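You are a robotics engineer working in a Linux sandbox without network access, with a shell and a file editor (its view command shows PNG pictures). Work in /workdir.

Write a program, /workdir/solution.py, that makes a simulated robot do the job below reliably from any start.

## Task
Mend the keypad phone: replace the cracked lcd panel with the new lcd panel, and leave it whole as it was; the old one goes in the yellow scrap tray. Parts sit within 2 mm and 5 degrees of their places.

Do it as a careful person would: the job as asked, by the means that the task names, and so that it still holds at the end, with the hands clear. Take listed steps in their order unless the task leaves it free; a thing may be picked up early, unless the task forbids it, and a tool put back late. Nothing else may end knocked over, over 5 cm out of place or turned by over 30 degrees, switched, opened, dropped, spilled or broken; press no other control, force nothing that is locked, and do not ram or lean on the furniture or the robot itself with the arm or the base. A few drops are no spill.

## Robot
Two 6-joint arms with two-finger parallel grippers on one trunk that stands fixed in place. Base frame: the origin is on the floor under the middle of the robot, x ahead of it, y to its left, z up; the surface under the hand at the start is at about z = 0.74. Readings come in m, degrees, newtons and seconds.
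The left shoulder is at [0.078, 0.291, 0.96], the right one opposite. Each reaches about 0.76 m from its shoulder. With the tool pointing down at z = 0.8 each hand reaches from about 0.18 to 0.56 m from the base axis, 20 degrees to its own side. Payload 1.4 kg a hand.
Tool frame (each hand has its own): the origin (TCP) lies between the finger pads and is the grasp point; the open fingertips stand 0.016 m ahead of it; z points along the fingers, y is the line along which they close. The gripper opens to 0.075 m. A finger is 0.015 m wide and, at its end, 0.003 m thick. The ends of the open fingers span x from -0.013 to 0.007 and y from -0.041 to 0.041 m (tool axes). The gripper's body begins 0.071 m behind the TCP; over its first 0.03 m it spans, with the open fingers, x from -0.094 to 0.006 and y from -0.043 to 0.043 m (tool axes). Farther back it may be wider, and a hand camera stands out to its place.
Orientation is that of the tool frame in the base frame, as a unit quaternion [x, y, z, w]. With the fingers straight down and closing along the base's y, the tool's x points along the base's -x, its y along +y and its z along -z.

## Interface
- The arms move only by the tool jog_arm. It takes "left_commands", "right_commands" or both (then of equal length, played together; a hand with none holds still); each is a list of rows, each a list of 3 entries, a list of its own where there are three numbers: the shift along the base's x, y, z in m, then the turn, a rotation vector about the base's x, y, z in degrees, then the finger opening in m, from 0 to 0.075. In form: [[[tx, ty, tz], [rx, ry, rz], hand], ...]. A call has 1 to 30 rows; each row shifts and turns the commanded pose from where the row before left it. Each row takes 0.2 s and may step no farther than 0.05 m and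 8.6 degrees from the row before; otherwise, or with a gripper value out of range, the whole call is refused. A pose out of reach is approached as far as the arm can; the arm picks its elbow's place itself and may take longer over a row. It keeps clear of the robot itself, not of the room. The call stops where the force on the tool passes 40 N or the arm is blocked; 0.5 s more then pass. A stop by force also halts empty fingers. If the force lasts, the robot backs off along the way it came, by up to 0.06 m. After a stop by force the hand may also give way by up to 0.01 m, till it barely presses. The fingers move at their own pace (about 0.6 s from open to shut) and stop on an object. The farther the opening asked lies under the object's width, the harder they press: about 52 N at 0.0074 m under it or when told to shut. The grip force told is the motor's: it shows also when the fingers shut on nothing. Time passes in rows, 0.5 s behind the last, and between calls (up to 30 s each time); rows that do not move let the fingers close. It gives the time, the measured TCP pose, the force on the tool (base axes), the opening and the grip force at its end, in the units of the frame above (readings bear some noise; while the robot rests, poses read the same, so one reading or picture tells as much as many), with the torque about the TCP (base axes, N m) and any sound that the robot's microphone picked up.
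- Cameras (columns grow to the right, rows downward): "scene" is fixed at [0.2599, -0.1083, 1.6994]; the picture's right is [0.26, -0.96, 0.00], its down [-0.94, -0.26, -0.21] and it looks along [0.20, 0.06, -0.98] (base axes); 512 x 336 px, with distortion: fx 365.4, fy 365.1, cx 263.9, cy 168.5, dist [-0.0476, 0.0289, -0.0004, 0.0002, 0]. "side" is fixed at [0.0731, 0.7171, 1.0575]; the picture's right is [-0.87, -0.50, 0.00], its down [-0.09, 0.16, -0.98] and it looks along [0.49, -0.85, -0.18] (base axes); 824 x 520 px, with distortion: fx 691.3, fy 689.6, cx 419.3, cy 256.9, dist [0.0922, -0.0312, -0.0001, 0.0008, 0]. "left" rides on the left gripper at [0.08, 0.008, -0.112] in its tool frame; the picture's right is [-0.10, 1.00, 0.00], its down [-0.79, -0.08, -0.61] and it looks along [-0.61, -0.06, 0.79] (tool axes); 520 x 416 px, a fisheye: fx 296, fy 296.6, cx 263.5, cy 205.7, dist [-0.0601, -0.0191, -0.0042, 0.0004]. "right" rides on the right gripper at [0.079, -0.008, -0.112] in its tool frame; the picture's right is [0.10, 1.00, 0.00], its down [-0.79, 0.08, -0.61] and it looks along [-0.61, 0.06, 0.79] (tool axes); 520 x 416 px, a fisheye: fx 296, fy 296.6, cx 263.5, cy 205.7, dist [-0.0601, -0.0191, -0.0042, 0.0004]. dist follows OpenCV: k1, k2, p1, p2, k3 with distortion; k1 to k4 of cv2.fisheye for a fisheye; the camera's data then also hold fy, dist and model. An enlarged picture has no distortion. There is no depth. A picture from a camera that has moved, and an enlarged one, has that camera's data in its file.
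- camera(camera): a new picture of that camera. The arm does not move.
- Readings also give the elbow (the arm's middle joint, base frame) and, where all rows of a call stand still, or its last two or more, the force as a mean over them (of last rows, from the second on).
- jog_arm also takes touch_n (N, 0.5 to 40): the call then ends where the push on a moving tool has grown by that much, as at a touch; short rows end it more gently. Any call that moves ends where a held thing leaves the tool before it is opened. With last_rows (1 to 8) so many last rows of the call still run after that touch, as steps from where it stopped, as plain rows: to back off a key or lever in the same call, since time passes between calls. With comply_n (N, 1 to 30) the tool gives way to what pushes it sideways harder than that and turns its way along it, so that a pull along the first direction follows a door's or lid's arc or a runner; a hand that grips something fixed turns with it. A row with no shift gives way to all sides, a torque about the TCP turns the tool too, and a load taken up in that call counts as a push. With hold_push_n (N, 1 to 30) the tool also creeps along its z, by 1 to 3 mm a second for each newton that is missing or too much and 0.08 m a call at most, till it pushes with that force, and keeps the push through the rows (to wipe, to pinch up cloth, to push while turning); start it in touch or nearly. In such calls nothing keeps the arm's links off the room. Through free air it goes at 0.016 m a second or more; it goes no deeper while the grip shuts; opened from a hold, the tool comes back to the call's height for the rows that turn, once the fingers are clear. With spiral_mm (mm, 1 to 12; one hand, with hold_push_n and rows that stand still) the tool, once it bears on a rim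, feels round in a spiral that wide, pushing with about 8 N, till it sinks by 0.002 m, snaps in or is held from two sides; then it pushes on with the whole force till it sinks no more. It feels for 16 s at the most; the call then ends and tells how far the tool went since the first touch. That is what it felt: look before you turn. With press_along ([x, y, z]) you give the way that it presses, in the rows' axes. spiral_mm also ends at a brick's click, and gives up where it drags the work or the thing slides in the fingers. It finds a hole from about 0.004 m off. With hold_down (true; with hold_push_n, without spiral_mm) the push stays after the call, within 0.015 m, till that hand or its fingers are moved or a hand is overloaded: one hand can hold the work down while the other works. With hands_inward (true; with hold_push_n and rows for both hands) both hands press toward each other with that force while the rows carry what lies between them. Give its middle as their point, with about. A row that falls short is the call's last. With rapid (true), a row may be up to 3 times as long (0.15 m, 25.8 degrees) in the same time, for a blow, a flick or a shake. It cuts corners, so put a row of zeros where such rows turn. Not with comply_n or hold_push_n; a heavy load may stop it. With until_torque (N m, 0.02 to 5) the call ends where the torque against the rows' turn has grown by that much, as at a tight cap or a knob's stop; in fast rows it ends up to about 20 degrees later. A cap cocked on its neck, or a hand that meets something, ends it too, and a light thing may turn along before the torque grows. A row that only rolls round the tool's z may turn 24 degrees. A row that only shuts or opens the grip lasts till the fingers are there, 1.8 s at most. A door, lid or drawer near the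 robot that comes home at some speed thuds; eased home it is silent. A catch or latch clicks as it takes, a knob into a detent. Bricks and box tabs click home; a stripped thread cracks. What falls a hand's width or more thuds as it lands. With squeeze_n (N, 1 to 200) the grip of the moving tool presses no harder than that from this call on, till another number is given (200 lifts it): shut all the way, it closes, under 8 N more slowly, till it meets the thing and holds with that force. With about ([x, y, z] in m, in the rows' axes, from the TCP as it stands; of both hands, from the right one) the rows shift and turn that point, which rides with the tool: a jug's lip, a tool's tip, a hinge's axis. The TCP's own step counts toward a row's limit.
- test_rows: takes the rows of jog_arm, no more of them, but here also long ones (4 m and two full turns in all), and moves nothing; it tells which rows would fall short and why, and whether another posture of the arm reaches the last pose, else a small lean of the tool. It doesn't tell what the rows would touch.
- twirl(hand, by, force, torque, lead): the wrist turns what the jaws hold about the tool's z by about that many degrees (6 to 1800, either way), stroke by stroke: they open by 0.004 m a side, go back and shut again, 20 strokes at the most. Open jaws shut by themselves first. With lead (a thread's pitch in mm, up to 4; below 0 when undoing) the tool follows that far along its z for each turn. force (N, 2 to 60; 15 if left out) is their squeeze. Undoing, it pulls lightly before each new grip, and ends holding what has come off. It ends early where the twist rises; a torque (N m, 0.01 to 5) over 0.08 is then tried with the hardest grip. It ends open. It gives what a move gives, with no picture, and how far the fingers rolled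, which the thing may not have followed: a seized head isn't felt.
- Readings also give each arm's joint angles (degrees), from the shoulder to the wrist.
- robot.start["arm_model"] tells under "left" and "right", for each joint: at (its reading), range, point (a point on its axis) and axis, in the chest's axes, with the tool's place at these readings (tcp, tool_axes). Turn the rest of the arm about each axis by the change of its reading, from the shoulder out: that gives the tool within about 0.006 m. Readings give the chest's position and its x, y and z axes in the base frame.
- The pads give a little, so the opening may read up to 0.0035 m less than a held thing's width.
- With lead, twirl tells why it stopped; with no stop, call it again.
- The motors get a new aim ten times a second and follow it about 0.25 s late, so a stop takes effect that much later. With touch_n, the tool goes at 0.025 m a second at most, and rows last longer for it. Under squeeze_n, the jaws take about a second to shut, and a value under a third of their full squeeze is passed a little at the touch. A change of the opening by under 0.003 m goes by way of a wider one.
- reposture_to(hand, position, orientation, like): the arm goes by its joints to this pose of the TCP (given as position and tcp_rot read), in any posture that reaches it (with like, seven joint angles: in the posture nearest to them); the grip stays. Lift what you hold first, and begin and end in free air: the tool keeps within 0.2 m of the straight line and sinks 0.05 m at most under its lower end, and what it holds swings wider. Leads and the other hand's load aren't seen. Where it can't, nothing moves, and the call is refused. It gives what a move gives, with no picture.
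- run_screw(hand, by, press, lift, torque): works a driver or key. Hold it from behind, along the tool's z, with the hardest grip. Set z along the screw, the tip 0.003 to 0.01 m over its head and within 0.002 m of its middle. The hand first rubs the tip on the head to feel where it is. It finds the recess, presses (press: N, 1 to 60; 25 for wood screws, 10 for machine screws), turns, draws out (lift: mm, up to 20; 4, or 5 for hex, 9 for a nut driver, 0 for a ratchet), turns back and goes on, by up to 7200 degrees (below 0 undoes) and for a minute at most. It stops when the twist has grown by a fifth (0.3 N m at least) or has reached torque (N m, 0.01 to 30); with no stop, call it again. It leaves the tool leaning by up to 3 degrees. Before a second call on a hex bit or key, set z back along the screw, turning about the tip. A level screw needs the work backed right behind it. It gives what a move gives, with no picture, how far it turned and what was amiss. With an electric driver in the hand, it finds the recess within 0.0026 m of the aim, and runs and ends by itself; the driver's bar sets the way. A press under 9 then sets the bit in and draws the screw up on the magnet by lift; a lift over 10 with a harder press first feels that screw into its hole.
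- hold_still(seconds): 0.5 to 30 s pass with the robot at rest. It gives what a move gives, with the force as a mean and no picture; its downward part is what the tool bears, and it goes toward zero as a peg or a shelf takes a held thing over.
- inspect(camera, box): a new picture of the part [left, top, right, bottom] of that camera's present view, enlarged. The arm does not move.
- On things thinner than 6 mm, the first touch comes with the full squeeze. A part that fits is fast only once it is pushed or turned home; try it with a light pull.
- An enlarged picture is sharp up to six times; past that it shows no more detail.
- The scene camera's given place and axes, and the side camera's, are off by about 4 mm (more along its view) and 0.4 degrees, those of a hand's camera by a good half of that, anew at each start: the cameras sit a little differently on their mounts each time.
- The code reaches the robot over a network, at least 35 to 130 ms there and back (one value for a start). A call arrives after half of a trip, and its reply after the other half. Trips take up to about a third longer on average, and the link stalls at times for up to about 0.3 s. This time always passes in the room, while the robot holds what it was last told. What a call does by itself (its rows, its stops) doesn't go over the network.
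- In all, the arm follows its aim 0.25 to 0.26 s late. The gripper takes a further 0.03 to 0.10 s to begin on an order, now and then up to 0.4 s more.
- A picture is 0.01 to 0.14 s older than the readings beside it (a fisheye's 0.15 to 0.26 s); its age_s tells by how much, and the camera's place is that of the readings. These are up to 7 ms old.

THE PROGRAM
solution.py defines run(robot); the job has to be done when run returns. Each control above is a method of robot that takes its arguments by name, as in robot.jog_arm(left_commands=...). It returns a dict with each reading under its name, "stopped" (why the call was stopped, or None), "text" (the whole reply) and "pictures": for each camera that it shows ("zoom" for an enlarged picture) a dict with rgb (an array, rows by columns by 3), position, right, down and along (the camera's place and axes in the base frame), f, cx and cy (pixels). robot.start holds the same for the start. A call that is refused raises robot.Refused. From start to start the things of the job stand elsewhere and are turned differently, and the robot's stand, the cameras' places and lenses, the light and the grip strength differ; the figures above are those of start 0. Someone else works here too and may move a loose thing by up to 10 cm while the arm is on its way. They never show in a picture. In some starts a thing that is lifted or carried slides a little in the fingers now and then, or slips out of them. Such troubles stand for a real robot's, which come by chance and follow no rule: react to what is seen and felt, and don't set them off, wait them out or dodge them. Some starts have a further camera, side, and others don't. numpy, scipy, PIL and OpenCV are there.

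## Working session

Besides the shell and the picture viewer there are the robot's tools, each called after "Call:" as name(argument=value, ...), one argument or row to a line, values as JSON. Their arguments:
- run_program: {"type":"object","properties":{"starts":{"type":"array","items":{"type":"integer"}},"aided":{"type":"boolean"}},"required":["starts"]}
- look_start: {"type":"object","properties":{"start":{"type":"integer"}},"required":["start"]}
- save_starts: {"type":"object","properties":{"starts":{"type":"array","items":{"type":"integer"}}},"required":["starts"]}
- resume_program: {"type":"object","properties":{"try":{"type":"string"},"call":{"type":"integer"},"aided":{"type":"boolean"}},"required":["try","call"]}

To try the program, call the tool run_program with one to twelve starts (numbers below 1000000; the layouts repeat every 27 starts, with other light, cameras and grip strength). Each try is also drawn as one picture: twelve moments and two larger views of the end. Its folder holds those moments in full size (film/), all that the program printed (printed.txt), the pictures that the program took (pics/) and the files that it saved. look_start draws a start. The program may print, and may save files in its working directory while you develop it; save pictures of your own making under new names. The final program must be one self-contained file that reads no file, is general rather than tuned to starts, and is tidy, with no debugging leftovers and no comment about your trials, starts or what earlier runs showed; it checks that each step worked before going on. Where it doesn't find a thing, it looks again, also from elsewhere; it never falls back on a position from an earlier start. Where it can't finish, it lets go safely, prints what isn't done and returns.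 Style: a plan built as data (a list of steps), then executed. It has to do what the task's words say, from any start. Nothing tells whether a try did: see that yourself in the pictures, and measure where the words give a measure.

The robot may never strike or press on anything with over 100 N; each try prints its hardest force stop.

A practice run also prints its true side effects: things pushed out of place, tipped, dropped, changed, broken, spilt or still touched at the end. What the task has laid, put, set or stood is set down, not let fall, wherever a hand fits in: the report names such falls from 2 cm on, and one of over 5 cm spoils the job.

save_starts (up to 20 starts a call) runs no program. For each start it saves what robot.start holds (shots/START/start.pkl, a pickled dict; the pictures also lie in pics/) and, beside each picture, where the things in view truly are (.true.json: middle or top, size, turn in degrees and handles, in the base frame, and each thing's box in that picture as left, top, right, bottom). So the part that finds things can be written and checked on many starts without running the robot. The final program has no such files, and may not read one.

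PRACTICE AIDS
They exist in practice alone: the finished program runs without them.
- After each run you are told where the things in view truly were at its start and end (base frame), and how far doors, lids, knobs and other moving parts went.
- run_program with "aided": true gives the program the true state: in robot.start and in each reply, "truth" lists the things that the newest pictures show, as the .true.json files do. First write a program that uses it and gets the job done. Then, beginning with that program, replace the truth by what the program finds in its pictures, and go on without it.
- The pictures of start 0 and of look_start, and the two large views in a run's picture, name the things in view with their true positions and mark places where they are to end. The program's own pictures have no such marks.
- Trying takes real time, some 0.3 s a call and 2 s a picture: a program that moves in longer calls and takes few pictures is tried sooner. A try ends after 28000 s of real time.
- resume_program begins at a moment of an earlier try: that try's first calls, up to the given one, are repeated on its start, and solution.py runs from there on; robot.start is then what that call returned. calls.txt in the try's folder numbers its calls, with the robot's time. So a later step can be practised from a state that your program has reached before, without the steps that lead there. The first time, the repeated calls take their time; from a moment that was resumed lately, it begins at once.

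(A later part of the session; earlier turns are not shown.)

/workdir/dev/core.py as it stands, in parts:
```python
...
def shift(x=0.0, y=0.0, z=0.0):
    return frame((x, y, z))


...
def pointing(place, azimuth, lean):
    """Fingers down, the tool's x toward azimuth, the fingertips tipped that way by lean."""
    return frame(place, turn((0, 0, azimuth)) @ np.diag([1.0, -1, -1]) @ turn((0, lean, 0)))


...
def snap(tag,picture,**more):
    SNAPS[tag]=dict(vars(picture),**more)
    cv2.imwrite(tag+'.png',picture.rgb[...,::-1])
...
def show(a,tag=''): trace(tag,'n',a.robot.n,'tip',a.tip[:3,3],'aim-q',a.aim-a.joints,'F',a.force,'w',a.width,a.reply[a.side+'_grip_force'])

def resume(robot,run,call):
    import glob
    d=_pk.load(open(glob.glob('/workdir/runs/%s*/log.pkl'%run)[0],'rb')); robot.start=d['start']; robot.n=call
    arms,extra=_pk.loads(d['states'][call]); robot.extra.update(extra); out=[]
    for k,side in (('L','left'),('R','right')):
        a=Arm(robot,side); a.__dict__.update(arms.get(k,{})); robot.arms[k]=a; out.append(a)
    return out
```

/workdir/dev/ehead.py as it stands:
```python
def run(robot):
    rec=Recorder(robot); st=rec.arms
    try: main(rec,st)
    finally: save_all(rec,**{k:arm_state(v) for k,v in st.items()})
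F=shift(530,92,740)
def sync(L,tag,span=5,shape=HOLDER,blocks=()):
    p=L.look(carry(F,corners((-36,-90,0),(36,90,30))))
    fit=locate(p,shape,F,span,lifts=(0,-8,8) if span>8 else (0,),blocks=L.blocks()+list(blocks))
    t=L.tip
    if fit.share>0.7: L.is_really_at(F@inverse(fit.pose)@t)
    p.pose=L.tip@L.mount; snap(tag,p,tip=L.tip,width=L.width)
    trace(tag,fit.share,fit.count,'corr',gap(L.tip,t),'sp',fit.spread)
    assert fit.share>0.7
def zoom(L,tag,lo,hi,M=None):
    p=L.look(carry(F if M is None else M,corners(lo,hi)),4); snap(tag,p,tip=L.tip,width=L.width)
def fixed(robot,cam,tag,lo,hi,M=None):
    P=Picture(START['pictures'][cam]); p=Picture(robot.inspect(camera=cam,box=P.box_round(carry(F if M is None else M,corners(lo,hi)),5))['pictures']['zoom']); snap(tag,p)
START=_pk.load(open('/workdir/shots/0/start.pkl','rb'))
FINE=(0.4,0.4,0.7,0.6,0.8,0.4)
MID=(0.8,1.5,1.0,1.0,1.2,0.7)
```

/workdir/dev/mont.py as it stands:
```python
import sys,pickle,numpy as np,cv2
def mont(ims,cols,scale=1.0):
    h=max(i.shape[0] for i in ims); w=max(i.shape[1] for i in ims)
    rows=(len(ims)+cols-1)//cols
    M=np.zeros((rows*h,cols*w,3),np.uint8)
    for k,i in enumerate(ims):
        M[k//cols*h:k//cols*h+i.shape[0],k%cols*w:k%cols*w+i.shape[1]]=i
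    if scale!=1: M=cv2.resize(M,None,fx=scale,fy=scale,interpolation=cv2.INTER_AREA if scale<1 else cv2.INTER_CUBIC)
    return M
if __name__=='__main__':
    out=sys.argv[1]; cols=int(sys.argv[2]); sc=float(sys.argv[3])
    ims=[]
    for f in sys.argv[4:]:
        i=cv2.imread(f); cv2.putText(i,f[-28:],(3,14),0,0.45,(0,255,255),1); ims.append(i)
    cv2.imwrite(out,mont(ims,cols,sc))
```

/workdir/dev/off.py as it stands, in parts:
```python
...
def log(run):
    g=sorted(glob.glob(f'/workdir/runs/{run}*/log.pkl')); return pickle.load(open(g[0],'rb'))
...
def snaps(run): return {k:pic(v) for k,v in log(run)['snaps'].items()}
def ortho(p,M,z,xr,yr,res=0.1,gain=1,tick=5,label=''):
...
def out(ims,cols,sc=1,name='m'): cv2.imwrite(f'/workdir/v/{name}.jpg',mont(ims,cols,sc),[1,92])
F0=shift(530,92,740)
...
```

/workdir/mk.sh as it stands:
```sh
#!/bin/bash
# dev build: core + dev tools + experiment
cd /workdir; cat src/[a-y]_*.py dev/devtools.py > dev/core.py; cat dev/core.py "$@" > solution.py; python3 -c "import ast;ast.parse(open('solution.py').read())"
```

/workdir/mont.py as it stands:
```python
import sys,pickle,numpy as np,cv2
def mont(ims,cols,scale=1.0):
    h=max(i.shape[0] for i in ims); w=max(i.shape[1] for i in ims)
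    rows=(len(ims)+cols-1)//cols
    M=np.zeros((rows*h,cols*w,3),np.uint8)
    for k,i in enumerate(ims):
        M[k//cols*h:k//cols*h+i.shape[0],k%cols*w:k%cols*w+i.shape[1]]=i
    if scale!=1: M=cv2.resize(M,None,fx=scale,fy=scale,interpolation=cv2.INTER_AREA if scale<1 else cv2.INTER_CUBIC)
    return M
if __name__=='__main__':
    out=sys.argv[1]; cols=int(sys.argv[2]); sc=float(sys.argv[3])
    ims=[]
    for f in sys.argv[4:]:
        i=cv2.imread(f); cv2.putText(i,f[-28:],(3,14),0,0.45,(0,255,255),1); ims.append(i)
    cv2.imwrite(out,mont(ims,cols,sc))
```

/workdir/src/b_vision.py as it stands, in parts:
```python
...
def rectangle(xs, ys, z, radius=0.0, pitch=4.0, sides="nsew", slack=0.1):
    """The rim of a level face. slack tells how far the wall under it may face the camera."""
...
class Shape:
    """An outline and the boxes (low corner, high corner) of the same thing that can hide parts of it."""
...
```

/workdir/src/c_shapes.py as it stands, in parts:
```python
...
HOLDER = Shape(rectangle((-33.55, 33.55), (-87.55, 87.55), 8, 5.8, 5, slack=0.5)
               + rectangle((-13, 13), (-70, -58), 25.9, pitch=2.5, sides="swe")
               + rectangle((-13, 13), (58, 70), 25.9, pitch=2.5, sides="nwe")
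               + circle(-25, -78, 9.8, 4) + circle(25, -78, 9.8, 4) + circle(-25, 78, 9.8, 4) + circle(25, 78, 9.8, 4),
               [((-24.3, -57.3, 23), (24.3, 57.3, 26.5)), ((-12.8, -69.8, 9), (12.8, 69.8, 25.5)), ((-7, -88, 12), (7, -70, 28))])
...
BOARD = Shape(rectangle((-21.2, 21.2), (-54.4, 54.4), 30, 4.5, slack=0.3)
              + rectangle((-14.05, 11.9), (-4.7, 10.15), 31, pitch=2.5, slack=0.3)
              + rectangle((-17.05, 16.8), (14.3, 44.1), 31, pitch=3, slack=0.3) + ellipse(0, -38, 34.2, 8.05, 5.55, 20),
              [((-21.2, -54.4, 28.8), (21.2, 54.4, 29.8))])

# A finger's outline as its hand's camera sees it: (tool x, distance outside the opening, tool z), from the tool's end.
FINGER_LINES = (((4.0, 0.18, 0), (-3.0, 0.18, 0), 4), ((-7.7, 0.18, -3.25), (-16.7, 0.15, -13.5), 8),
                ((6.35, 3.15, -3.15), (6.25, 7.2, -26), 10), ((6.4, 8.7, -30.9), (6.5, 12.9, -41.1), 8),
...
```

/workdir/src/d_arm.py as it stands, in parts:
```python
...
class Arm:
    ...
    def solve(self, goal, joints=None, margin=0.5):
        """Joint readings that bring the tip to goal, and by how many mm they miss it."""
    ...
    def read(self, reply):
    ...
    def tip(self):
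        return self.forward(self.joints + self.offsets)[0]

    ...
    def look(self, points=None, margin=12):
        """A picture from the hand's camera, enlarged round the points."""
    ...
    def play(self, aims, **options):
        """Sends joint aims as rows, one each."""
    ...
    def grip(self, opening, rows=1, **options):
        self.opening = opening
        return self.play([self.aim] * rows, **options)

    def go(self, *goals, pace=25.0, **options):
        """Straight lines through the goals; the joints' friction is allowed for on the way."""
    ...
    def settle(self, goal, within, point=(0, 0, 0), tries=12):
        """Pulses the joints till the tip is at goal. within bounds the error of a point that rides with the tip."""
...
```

```bash
cd /workdir && cat > dev/e4.py <<'EOF'
def main(robot,st):
    L,R=resume(robot,'013',57)
    HB=HOLDER+BOARD
    L.play([L.aim]); sync(L,'a',25,HB)
    G=F@pointing((0,-2,27.8),270,1)
    L.go(shift(z=15)@G,pace=10); L.settle(shift(z=15)@G,MID); sync(L,'b',shape=HB)
    L.go(shift(z=3)@G,pace=6); L.settle(shift(z=1)@G,MID); sync(L,'c',shape=HB); L.settle(G,(0.5,0.8,0.4,0.6,0.6,0.5)); sync(L,'c2',shape=HB); show(L,'at')
    fixed(robot,'side','s0',(-30,-15,20),(-15,15,40))
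    L.grip(0,6,squeeze_n=15); show(L,'gripped'); sync(L,'d',shape=HB)
    fixed(robot,'side','s1',(-30,-15,20),(-15,15,40))
    t=L.tip
    for k in range(1,9):
        q,_=L.solve(shift(z=5*k)@t); L.play([q,q]); show(L,'lift')
        if L.tip[2,3]>t[2,3]+12: break
    sync(L,'e'); fixed(robot,'side','s2',(-30,-60,20),(30,60,60))
EOF
./mk.sh dev/ehead.py dev/e4.py
```

```text
(no output)
```

Call:
resume_program(
  try="013_start0",
  call=57,
)

```text
start 0: the program crashed; ended at 73 s after 24 calls; force stops 0; side effects: kp board is still touched; picture: runs/014_start0/film.png
truly, at the start (base frame, m): new lcd panel middle [0.549, -0.059, 0.742], turned -57.0 degrees; front housing middle [0.53, 0.092, 0.768], turned -90.0 degrees; rear housing middle [0.53, 0.092, 0.772], turned -90.0 degrees; red back cover middle [0.53, 0.092, 0.777], turned -90.0 degrees; scrap tray top [0.396, 0.026, 0.744], turned 2.0 degrees; yellow scrap tray middle [0.396, 0.026, 0.752], turned 2.0 degrees; purple cell middle [0.455, -0.233, 0.772], turned 98.0 degrees; purple cell middle [0.505, -0.233, 0.772], turned -90.0 degrees; purple cell middle [0.455, -0.283, 0.772], turned 145.0 degrees; purple cell middle [0.505, -0.283, 0.772], turned -43.0 degrees; purple cell middle [0.455, -0.333, 0.772], turned -168.0 degrees; purple cell middle [0.505, -0.333, 0.772], turned 4.0 degrees; purple cell middle [0.455, -0.383, 0.772], turned -121.0 degrees; purple cell middle [0.505, -0.383, 0.772], turned 51.0 degrees; blue control board middle [0.59, -0.308, 0.755], turned -92.0 degrees
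truly, at the end (base frame, m): new lcd panel middle [0.549, -0.059, 0.742], turned -57.0 degrees; green main board middle [0.524, 0.095, 0.783], turned -90.0 degrees; tiny loudspeaker middle [0.524, 0.057, 0.785], turned -90.0 degrees; camera module middle [0.524, 0.076, 0.786], turned -90.0 degrees; front housing middle [0.53, 0.092, 0.768], turned -90.0 degrees; rear housing middle [0.474, 0.281, 0.753], turned -90.0 degrees; red back cover middle [0.474, 0.281, 0.758], turned -90.0 degrees; cracked lcd panel middle [0.53, 0.068, 0.767], turned -90.0 degrees; scrap tray top [0.396, 0.026, 0.744], turned 2.0 degrees; yellow scrap tray middle [0.396, 0.026, 0.752], turned 2.0 degrees; leaflet middle [0.769, -0.001, 0.873], turned -79.0 degrees; purple cell middle [0.455, -0.233, 0.772], turned 98.0 degrees; purple cell middle [0.505, -0.233, 0.772], turned -90.0 degrees; purple cell middle [0.455, -0.283, 0.772], turned 145.0 degrees; purple cell middle [0.505, -0.283, 0.772], turned -43.0 degrees; purple cell middle [0.455, -0.333, 0.772], turned -168.0 degrees
Traceback (most recent call last):
  File "solution.py", line 576, in run
    try: main(rec,st)
         ~~~~^^^^^^^^
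  File "solution.py", line 608, in main
    sync(L,'e'); fixed(robot,'side','s2',(-30,-60,20),(30,60,60))
    ~~~~^^^^^^^
  File "solution.py", line 586, in sync
    assert fit.share>0.7
           ^^^^^^^^^^^^^
AssertionError
```

```bash
cd /workdir/runs/014_start0; cat trace.txt; python3 ../../mont.py ../../v/m.jpg 3 0.8 s0.png s1.png s2.png d.png e.png
```

```text
a 0.93 326 corr [-15.02   3.35  -1.19  -0.04   0.25  -0.03] sp [0.03 0.02 0.06 0.05 0.08 0.02]
   pulse [ 0.22  0.59 -1.36  0.41  0.42  0.38] [ 0.00  0.00  0.26 -0.23  0.21  0.40] [-0.04  0.02  0.82 -0.40  0.29  0.48]
   pulse [ 2.03 -1.48  2.73 -0.02  0.08 -0.14] [ 0.00  0.00 -0.56  0.14 -0.18 -0.12] [-0.02  0.01 -0.53  0.07 -0.22 -0.07]
b 0.87 273 corr [ 0.99 -1.08 -0.21  0.21 -0.00 -0.15] sp [0.03 0.03 0.06 0.04 0.07 0.02]
   pulse [ 1.78 -0.96 -0.21 -0.26 -0.37  0.03] [ 0.04  0.00  0.00 -0.43  0.00  0.08] [ 0.08  0.00 -0.00 -0.50 -0.02  0.02]
c 0.88 269 corr [ 0.09  0.02  0.25 -0.10 -0.00  0.05] sp [0.03 0.03 0.05 0.04 0.07 0.02]
   pulse [-0.11  0.51 -1.59  0.02  0.10  0.05] [ 0.00  0.00  0.34 -0.34  0.13  0.08] [-0.01  0.01 -0.01 -0.12  0.01  0.11]
   pulse [-0.74  0.60 -1.60  0.04  0.21 -0.07] [ 0.00  0.00  0.34 -0.22  0.10 -0.04] [ 0.02 -0.00  0.31 -0.19  0.30 -0.03]
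c2 0.88 268 corr [-0.16  0.09 -0.26 -0.01  0.05  0.03] sp [0.03 0.03 0.05 0.04 0.07 0.02]
at n 69 tip [529.97  90.56 767.57] aim-q [-0.02  0.00  0.03 -0.03 -0.21 -0.01] F [ 2.40 -0.40  0.60] w 55.8 0.1
gripped n 71 tip [529.53  90.24 767.44] aim-q [-0.07  0.03 -0.05 -0.02 -0.20 -0.03] F [-0.70  0.20  0.20] w 41.1 11.5
d 0.91 238 corr [ 0.41  0.34  0.13 -0.01 -0.06  0.05] sp [0.04 0.03 0.05 0.04 0.08 0.03]
lift n 74 tip [529.74  90.68 767.85] aim-q [ 0.00 -0.36 -0.40  0.71  0.00  0.00] F [-1.20  0.30 -0.90] w 41.1 12.1
lift n 75 tip [529.08  91.48 767.98] aim-q [ 0.06 -0.69 -0.89  1.34  0.00 -0.01] F [-1.60  0.60 -1.30] w 41.1 11.7
lift n 76 tip [528.83  91.19 769.92] aim-q [ 0.02 -1.00 -0.99  1.64 -0.00 -0.02] F [-0.50  1.00 -2.20] w 41.1 11.8
lift n 77 tip [525.30  92.66 772.87] aim-q [ 0.04 -1.27 -0.90  0.83 -0.02 -0.00] F [-1.70  0.20 -1.10] w 41.1 11.7
lift n 78 tip [522.93  93.51 774.36] aim-q [ 0.06 -1.53 -1.18  0.76  0.01  0.00] F [-1.00  0.60 -2.00] w 41.1 11.6
lift n 79 tip [524.55  93.07 779.46] aim-q [ 0.07 -1.77 -0.69  0.67  0.01 -0.01] F [-0.20 -0.60 -2.70] w 41.1 12.0
lift n 80 tip [523.14  94.23 781.49] aim-q [ 0.13 -1.99 -0.93  0.67 -0.02  0.01] F [-0.40 -0.20 -2.10] w 41.1 11.4
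e 0.67 95 corr [ 0.00  0.00  0.00  0.00 -0.00  0.00] sp [0.06 0.03 0.10 0.08 0.19 0.04][ WARN:0@0.022] global loadsave.cpp:275 findDecoder imread_('s2.png'): can't open/read file: check file path/integrity
Traceback (most recent call last):
  File "/workdir/runs/014_start0/../../mont.py", line 15, in <module>
    cv2.imwrite(out,mont(ims,cols,sc))
                    ~~~~^^^^^^^^^^^^^
  File "/workdir/runs/014_start0/../../mont.py", line 3, in mont
    h=max(i.shape[0] for i in ims); w=max(i.shape[1] for i in ims)
  File "/workdir/runs/014_start0/../../mont.py", line 3, in <genexpr>
    h=max(i.shape[0] for i in ims); w=max(i.shape[1] for i in ims)
          ^^^^^^^
AttributeError: 'NoneType' object has no attribute 'shape'
```

View /workdir/v/m.jpg

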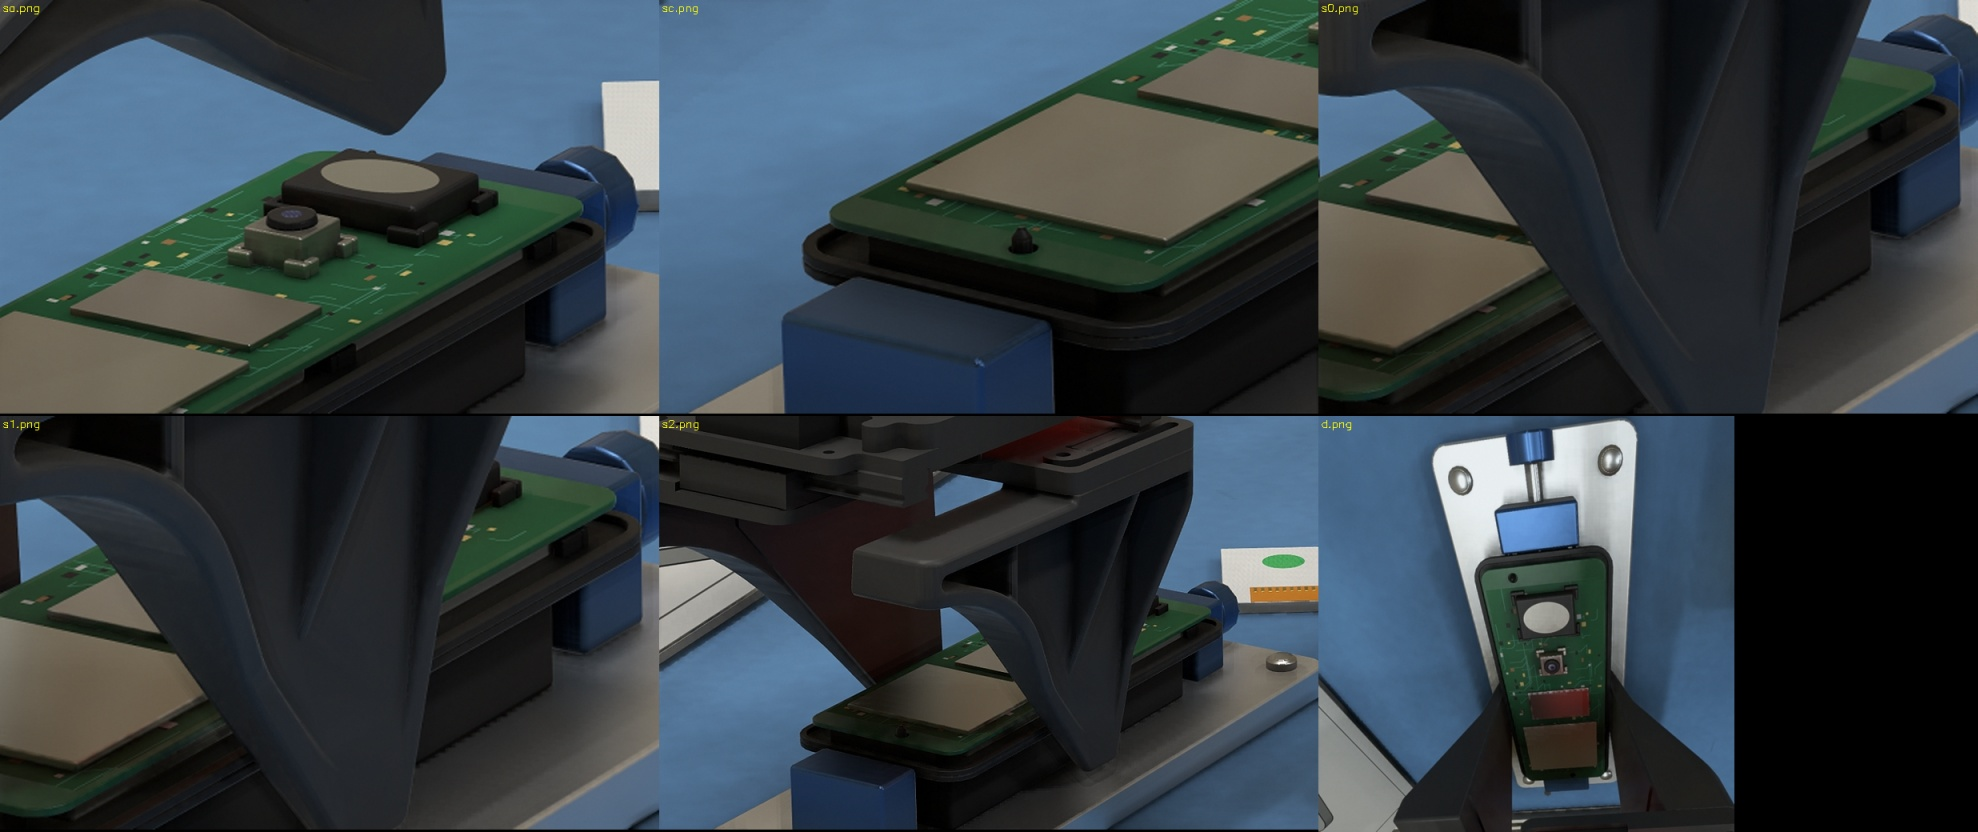

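```bash
cd /workdir && sed -i 's/        i=cv2.imread(f); cv2/        i=cv2.imread(f)\n        if i is None: continue\n        cv2/' mont.py && cat > dev/e5.py <<'EOF'
def main(robot,st):
    L,R=resume(robot,'014',80)
    L.play([L.aim]); 
    fixed(robot,'side','s0',(-35,-20,25),(-15,25,50))
    G=pointing((550,283,748),270,1)
    L.go(pointing((525,110,790),270,1),pointing((550,283,785),270,1),shift(z=8)@G); show(L,'over mat')
    L.go(shift(z=-3)@G,pace=3); show(L,'down')
    fixed(robot,'side','s1',(-10,170,0),(10,210,20))
    L.grip(50,5); show(L,'open')
    L.go(shift(z=50)@G); zoom(L,'bm',(-10,125,5),(50,255,10))
    fixed(robot,'side','s2',(-10,130,0),(45,250,15))
    for i,(p,az,lean) in enumerate([((530,130,830),270,5),((530,68,785),270,0),((530,92,790),270,20),((500,70,790),215,15),((490,120,790),150,20)]):
        L.opening=75
        L.go(pointing(np.array(p)+(0,0,20),az,lean),pointing(p,az,lean)); L.play([L.aim]*3); sync(L,'v%d'%i,15)
        zoom(L,'v%da'%i,(-25,-58,24),(25,-10,30)); zoom(L,'v%db'%i,(-25,-25,24),(25,25,30)); zoom(L,'v%dc'%i,(-25,10,24),(25,58,30))
    L.go(pointing((400,150,880),180,0))
    fixed(robot,'side','sa',(-25,-58,24),(25,-20,32)); fixed(robot,'side','sb',(-25,-20,24),(25,15,32)); fixed(robot,'side','sc',(-25,30,24),(25,58,32))
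EOF
./mk.sh dev/ehead.py dev/e5.py
```

```text
(no output)
```

Call:
resume_program(
  try="014_start0",
  call=80,
)

```text
start 0: the program crashed; ended at 106 s after 40 calls; force stops 0; side effects: kp front is still touched; picture: runs/015_start0/film.png
truly, at the start (base frame, m): new lcd panel middle [0.549, -0.059, 0.742], turned -57.0 degrees; front housing middle [0.53, 0.092, 0.768], turned -90.0 degrees; rear housing middle [0.53, 0.092, 0.772], turned -90.0 degrees; red back cover middle [0.53, 0.092, 0.777], turned -90.0 degrees; scrap tray top [0.396, 0.026, 0.744], turned 2.0 degrees; yellow scrap tray middle [0.396, 0.026, 0.752], turned 2.0 degrees; purple cell middle [0.455, -0.233, 0.772], turned 98.0 degrees; purple cell middle [0.505, -0.233, 0.772], turned -90.0 degrees; purple cell middle [0.455, -0.283, 0.772], turned 145.0 degrees; purple cell middle [0.505, -0.283, 0.772], turned -43.0 degrees; purple cell middle [0.455, -0.333, 0.772], turned -168.0 degrees; purple cell middle [0.505, -0.333, 0.772], turned 4.0 degrees; purple cell middle [0.455, -0.383, 0.772], turned -121.0 degrees; purple cell middle [0.505, -0.383, 0.772], turned 51.0 degrees; blue control board middle [0.59, -0.308, 0.755], turned -92.0 degrees
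truly, at the end (base frame, m): new lcd panel middle [0.549, -0.059, 0.742], turned -57.0 degrees; green main board middle [0.549, 0.283, 0.749], turned -90.0 degrees; tiny loudspeaker middle [0.549, 0.245, 0.751], turned -90.0 degrees; camera module middle [0.549, 0.264, 0.752], turned -90.0 degrees; front housing middle [0.53, 0.092, 0.768], turned -90.0 degrees; rear housing middle [0.474, 0.281, 0.753], turned -90.0 degrees; red back cover middle [0.474, 0.281, 0.758], turned -90.0 degrees; cracked lcd panel middle [0.53, 0.068, 0.767], turned -90.0 degrees; scrap tray top [0.396, 0.026, 0.744], turned 2.0 degrees; yellow scrap tray middle [0.396, 0.026, 0.752], turned 2.0 degrees; purple cell middle [0.455, -0.233, 0.772], turned 98.0 degrees; leaflet middle [0.769, -0.001, 0.873], turned -79.0 degrees; purple cell middle [0.505, -0.233, 0.772], turned -90.0 degrees; purple cell middle [0.455, -0.283, 0.772], turned 145.0 degrees; purple cell middle [0.505, -0.283, 0.772], turned -43.0 degrees; purple cell middle [0.455, -0.333, 0.772], turned -168.0 degrees
Traceback (most recent call last):
  File "solution.py", line 576, in run
    try: main(rec,st)
         ~~~~^^^^^^^^
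  File "solution.py", line 609, in main
    L.go(pointing((400,150,880),180,0))
    ~~~~^^^^^^^^^^^^^^^^^^^^^^^^^^^^^^^
  File "solution.py", line 483, in go
    return self.play(aims, rapid=True, **options)
           ~~~~~~~~~^^^^^^^^^^^^^^^^^^^^^^^^^^^^^
  File "solution.py", line 460, in play
    self.read(self.robot.jog_arm(**{self.side + "_commands": rows[first:first + 30]}, **options))
              ~~~~~~~~~~~~~~~~~~^^^^^^^^^^^^^^^^^^^^^^^^^^^^^^^^^^^^^^^^^^^^^^^^^^^^^^^^^^^^^^^^
  File "solution.py", line 548, in f
    r=getattr(s.r,name)(**kw); s.n+=1
Refused: row 2 steps farther than a row can; nothing moved
```

```bash
cd /workdir/runs/015_start0; cat trace.txt; python3 ../../mont.py ../../v/m.jpg 3 0.8 s0.png s1.png s2.png sa.png sb.png sc.png;  python3 ../../mont.py ../../v/m1.jpg 3 1 v0a.png v0b.png v0c.png v3a.png v3b.png v3c.png
```

```text
over mat n 83 tip [545.81 283.88 752.68] aim-q [ 0.22 -0.34 -0.19 -0.45  0.21 -0.05] F [-2.40 -0.20  0.40] w 41.1 11.7
down n 84 tip [548.99 284.30 746.98] aim-q [ 0.13  0.43 -0.36 -0.12 -0.09 -0.06] F [-2.40 -0.50  1.40] w 41.1 11.8
open n 86 tip [549.71 284.30 747.24] aim-q [ 0.12  0.45 -0.34 -0.01 -0.09 -0.07] F [-2.50 -0.70  0.40] w 50.3 0.2
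v0 0.94 132 corr [-1.08 -2.11 -0.32 -0.19 -0.02 -0.23] sp [0.03 0.03 0.10 0.10 0.12 0.02]
v1 0.93 151 corr [ 1.59  0.79  0.39  0.13  0.14 -0.00] sp [0.03 0.04 0.09 0.07 0.12 0.02]
v2 0.88 148 corr [-3.27  1.58  0.33  0.08 -0.15  0.25] sp [0.03 0.04 0.08 0.09 0.13 0.02]
v3 0.91 63 corr [ 1.10  0.48 -1.97 -0.01 -0.27  0.12] sp [0.26 0.16 0.71 0.26 0.38 0.09]
v4 0.88 53 corr [ 0.14 -0.35  2.45 -0.84  0.26 -0.34] sp [0.64 0.17 1.22 0.30 0.62 0.11][ WARN:0@0.036] global loadsave.cpp:275 findDecoder imread_('sa.png'): can't open/read file: check file path/integrity
[ WARN:0@0.036] global loadsave.cpp:275 findDecoder imread_('sb.png'): can't open/read file: check file path/integrity
[ WARN:0@0.036] global loadsave.cpp:275 findDecoder imread_('sc.png'): can't open/read file: check file path/integrity
```

View /workdir/v/m.jpg

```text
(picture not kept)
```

View /workdir/v/m1.jpg

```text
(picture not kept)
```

```bash
cd /workdir/dev && python3 -c "
from off import *
S=snaps('015')
d=log('015')
for n,kw,r in d['log']:
    if n=='jog_arm': print(len(kw['left_commands']),r.get('time'),r.get('left_joint angles'),r.get('left_position'),r.get('stopped'),r['left_contact_force'],[l for l in r['text'].split('\n') if ':' not in l[:25] and 'allow' not in l])
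print(d['L']['aim'],d['L']['joints'],d['L']['offsets'])
ims=[]
for v in ('v0','v2'):
  for k,yr in (('a',(-60,-10)),('b',(-25,25)),('c',(10,60))):
    ims.append(ortho(S[v+k],F0,27.5,(-26,26),yr,0.085,gain=2.2,label=v+k))
out(ims,3)
"
```

```text
1 73.6 [18.4, 58.9, 0.0, 58.0, 63.0, 86.6, 108.5] [0.524, 0.0915, 0.8018] None [-0.9, 0.2, -2.2] []
12 76.7 [-4.4, 59.0, 0.0, 64.9, 55.3, 86.0, 85.8] [0.5464, 0.282, 0.7727] None [-2.4, -0.2, 0.4] []
5 78.3 [-4.3, 59.2, 0.0, 65.6, 53.3, 86.3, 85.8] [0.5491, 0.2823, 0.7671] None [-2.4, -0.5, 1.4] []
5 80.2 [-4.3, 59.2, 0.0, 65.6, 53.2, 86.3, 85.8] [0.5498, 0.2823, 0.7674] None [-2.5, -0.7, 0.4] []
5 81.8 [-4.4, 55.1, 0.0, 61.7, 61.2, 86.3, 85.8] [0.55, 0.2826, 0.8174] None [-3.2, 0.1, -0.8] []
10 84.9 [12.6, 51.0, 0.0, 62.6, 63.8, 82.2, 102.1] [0.5274, 0.1289, 0.8505] None [-1.1, 0.0, -0.1] []
3 86.1 [12.6, 51.0, 0.0, 62.6, 63.8, 82.2, 102.1] [0.5275, 0.129, 0.8505] None [1.2, 0.3, 0.3] []
6 88.7 [21.3, 61.2, 0.0, 52.8, 64.9, 87.6, 110.7] [0.5267, 0.0667, 0.8041] None [-2.2, 0.0, -0.6] []
3 89.9 [21.3, 61.2, 0.0, 52.8, 64.9, 87.6, 110.7] [0.5268, 0.0667, 0.8042] None [-3.2, 0.1, 0.2] []
8 92.8 [11.7, 53.3, 0.0, 73.2, 47.4, 68.1, 103.0] [0.5252, 0.0993, 0.8099] None [-1.2, 0.4, 0.3] []
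3 94.0 [11.7, 53.3, 0.0, 73.2, 47.4, 68.1, 103.0] [0.5253, 0.0992, 0.8099] None [-1.2, 0.1, -0.2] []
15 98.3 [18.5, 81.8, 0.0, 17.0, 82.5, 75.4, 52.9] [0.5108, 0.0687, 0.7945] None [-0.7, 0.6, -1.1] []
3 99.5 [18.5, 82.1, 0.0, 15.4, 82.9, 75.4, 52.9] [0.5139, 0.0678, 0.7981] None [0.4, -0.3, -0.5] []
17 104.3 [23.5, 79.1, 0.0, 20.8, 81.2, 89.9, -6.4] [0.5043, 0.1116, 0.7873] None [1.9, -1.6, 1.6] []
3 105.5 [23.5, 79.1, 0.0, 22.2, 81.2, 89.9, -6.4] [0.4989, 0.1139, 0.7824] None [-1.5, 0.7, 0.3] []
[23.42 82.35 15.60 87.50 89.19 -6.52] [23.52 79.11 22.22 81.23 89.88 -6.39] [ 0.38  4.29 -8.66  5.80  2.03  0.20]
```

View /workdir/v/m.jpg

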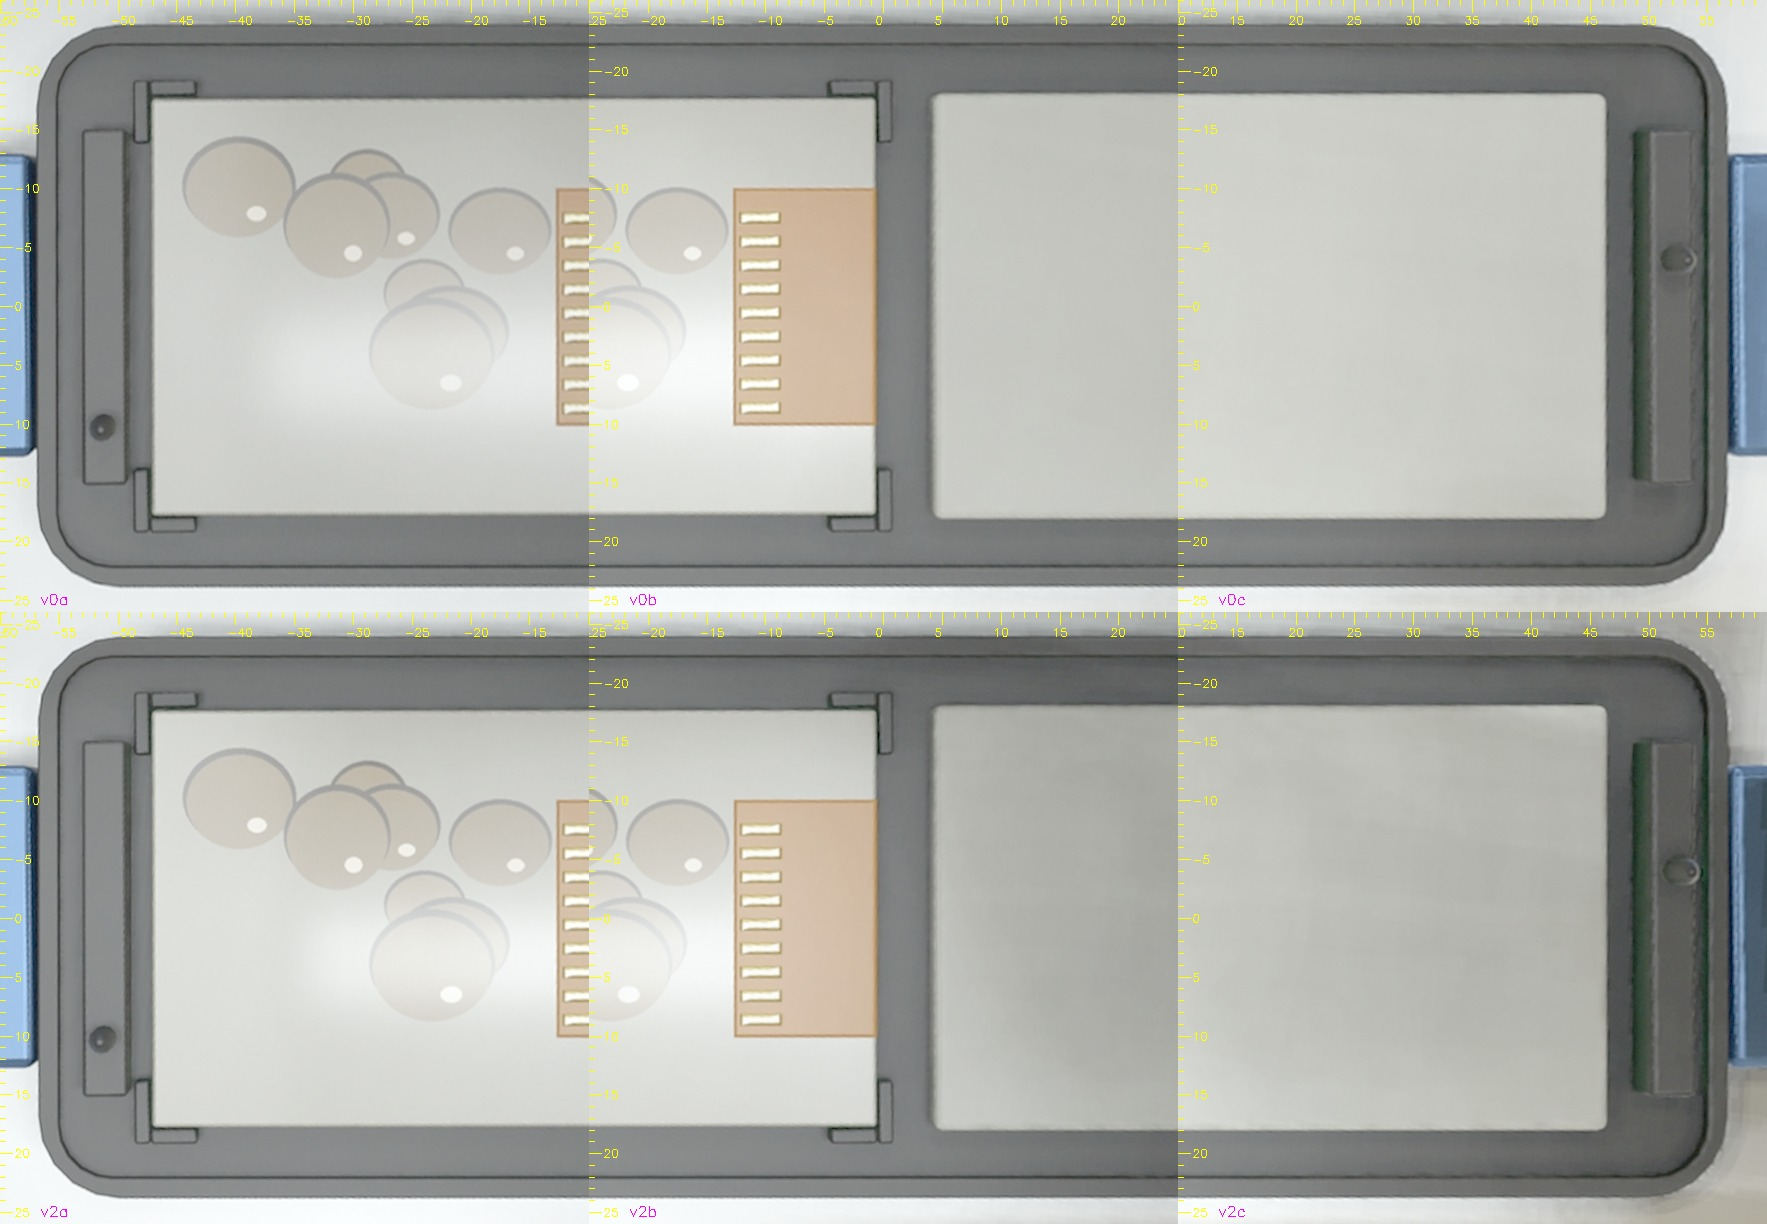

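```bash
cd /workdir && cat >> src/c_shapes.py <<'EOF'
EOF
python3 - <<'EOF'
s=open('/workdir/src/c_shapes.py').read()
s=s.replace("\n# A finger's outline","""KEYPAD = Shape(rectangle((-18.05, 18.05), (4.2, 46.2), 27.5, 0.8, slack=0.2))
PANEL = Shape(rectangle((-17.5, 17.5), (-23, 23), 3, pitch=2.5) + rectangle((-9.95, 9.95), (11.15, 23), 3, pitch=2, sides="swe", slack=1),
              [((-17.5, -23, 0), (17.5, 23, 2.9))])

# A finger's outline""")
open('/workdir/src/c_shapes.py','w').write(s)
EOF
cat > dev/e6.py <<'EOF'
def main(robot,st):
    L,R=resume(robot,'015',107)
    L.go(pointing((530,100,850),270,10),pointing((420,150,880),220,10))
    fixed(robot,'side','sw',(-35,-90,0),(35,90,32))
    fixed(robot,'side','sa',(-25,-58,24),(0,-35,32)); fixed(robot,'side','sb',(-25,-10,24),(0,12,32)); fixed(robot,'side','sc',(-25,35,24),(0,58,32))
    G=F@pointing((0,-24,27),270,5); L.opening=43
    L.go(pointing((530,80,830),270,5),shift(z=15)@G); sync(L,'a',15)
    L.go(shift(z=4)@G,pace=6); L.settle(shift(z=3)@G,MID); sync(L,'b'); L.settle(shift(z=3)@G,MID)
    for k in range(3):
        q=L.aim+[0,1.3,0,0,0,0]; L.play([q,q]); show(L,'down')
    sync(L,'c'); show(L,'down')
    fixed(robot,'side','s0',(-30,-35,20),(-15,-10,35))
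    L.grip(0,6,squeeze_n=15); show(L,'gripped'); sync(L,'d'); show(L,'gripped')
    fixed(robot,'side','s1',(-30,-35,20),(-15,-10,35))
    L.play([L.joints]); show(L,'relaxed')
    L.go(shift(z=12)@L.tip,pace=3); show(L,'lifted')
    fixed(robot,'side','s2',(-30,-55,20),(20,0,45))
    zoom(L,'held',(-25,-55,25),(25,0,45))
    L.go(pointing((470,90,790),250,5),pointing((396,26,790),230,5),pointing((396,26,750),230,5)); show(L,'tray'); snap('t',L.look(),tip=L.tip)
    L.grip(45,4); L.go(pointing((396,26,810),230,5)); zoom(L,'tray',(-200,-120,0),(-70,-10,24))
    L.opening=60
    L.go(pointing((530,80,800),270,10)); sync(L,'e',15); zoom(L,'ea',(-25,-58,24),(25,-10,30)); zoom(L,'eb',(-25,-25,24),(25,25,30))
    L.go(pointing((530,100,850),270,10),pointing((420,150,880),220,10))
    fixed(robot,'side','ta',(-25,-58,24),(0,-35,32)); fixed(robot,'side','tb',(-25,-10,24),(0,12,32)); fixed(robot,'side','tc',(-25,-58,24),(25,12,32))
EOF
./mk.sh dev/ehead.py dev/e6.py
```

```text
(no output)
```

Call:
resume_program(
  try="015_start0",
  call=107,
)

```text
start 0: the program ran to its end; ended at 131 s after 36 calls; force stops 0; side effects: none; picture: runs/016_start0/film.png
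truly, at the start (base frame, m): new lcd panel middle [0.549, -0.059, 0.742], turned -57.0 degrees; front housing middle [0.53, 0.092, 0.768], turned -90.0 degrees; rear housing middle [0.53, 0.092, 0.772], turned -90.0 degrees; red back cover middle [0.53, 0.092, 0.777], turned -90.0 degrees; scrap tray top [0.396, 0.026, 0.744], turned 2.0 degrees; yellow scrap tray middle [0.396, 0.026, 0.752], turned 2.0 degrees; purple cell middle [0.455, -0.233, 0.772], turned 98.0 degrees; purple cell middle [0.505, -0.233, 0.772], turned -90.0 degrees; purple cell middle [0.455, -0.283, 0.772], turned 145.0 degrees; purple cell middle [0.505, -0.283, 0.772], turned -43.0 degrees; purple cell middle [0.455, -0.333, 0.772], turned -168.0 degrees; purple cell middle [0.505, -0.333, 0.772], turned 4.0 degrees; purple cell middle [0.455, -0.383, 0.772], turned -121.0 degrees; purple cell middle [0.505, -0.383, 0.772], turned 51.0 degrees; blue control board middle [0.59, -0.308, 0.755], turned -92.0 degrees
truly, at the end (base frame, m): new lcd panel middle [0.549, -0.059, 0.742], turned -57.0 degrees; green main board middle [0.549, 0.283, 0.749], turned -90.0 degrees; tiny loudspeaker middle [0.549, 0.245, 0.751], turned -90.0 degrees; front housing middle [0.53, 0.092, 0.768], turned -90.0 degrees; rear housing middle [0.474, 0.281, 0.753], turned -90.0 degrees; red back cover middle [0.474, 0.281, 0.758], turned -90.0 degrees; cracked lcd panel middle [0.386, 0.037, 0.746], turned -130.0 degrees; scrap tray top [0.393, 0.028, 0.744], turned 3.0 degrees; yellow scrap tray middle [0.393, 0.028, 0.752], turned 3.0 degrees; purple cell middle [0.455, -0.233, 0.772], turned 98.0 degrees; purple cell middle [0.505, -0.233, 0.772], turned -90.0 degrees; purple cell middle [0.455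, -0.283, 0.772], turned 145.0 degrees; purple cell middle [0.505, -0.283, 0.772], turned -43.0 degrees; purple cell middle [0.455, -0.333, 0.772], turned -168.0 degrees; purple cell middle [0.505, -0.333, 0.772], turned 4.0 degrees; leaflet middle [0.769, -0.001, 0.873], turned -79.0 degrees
```

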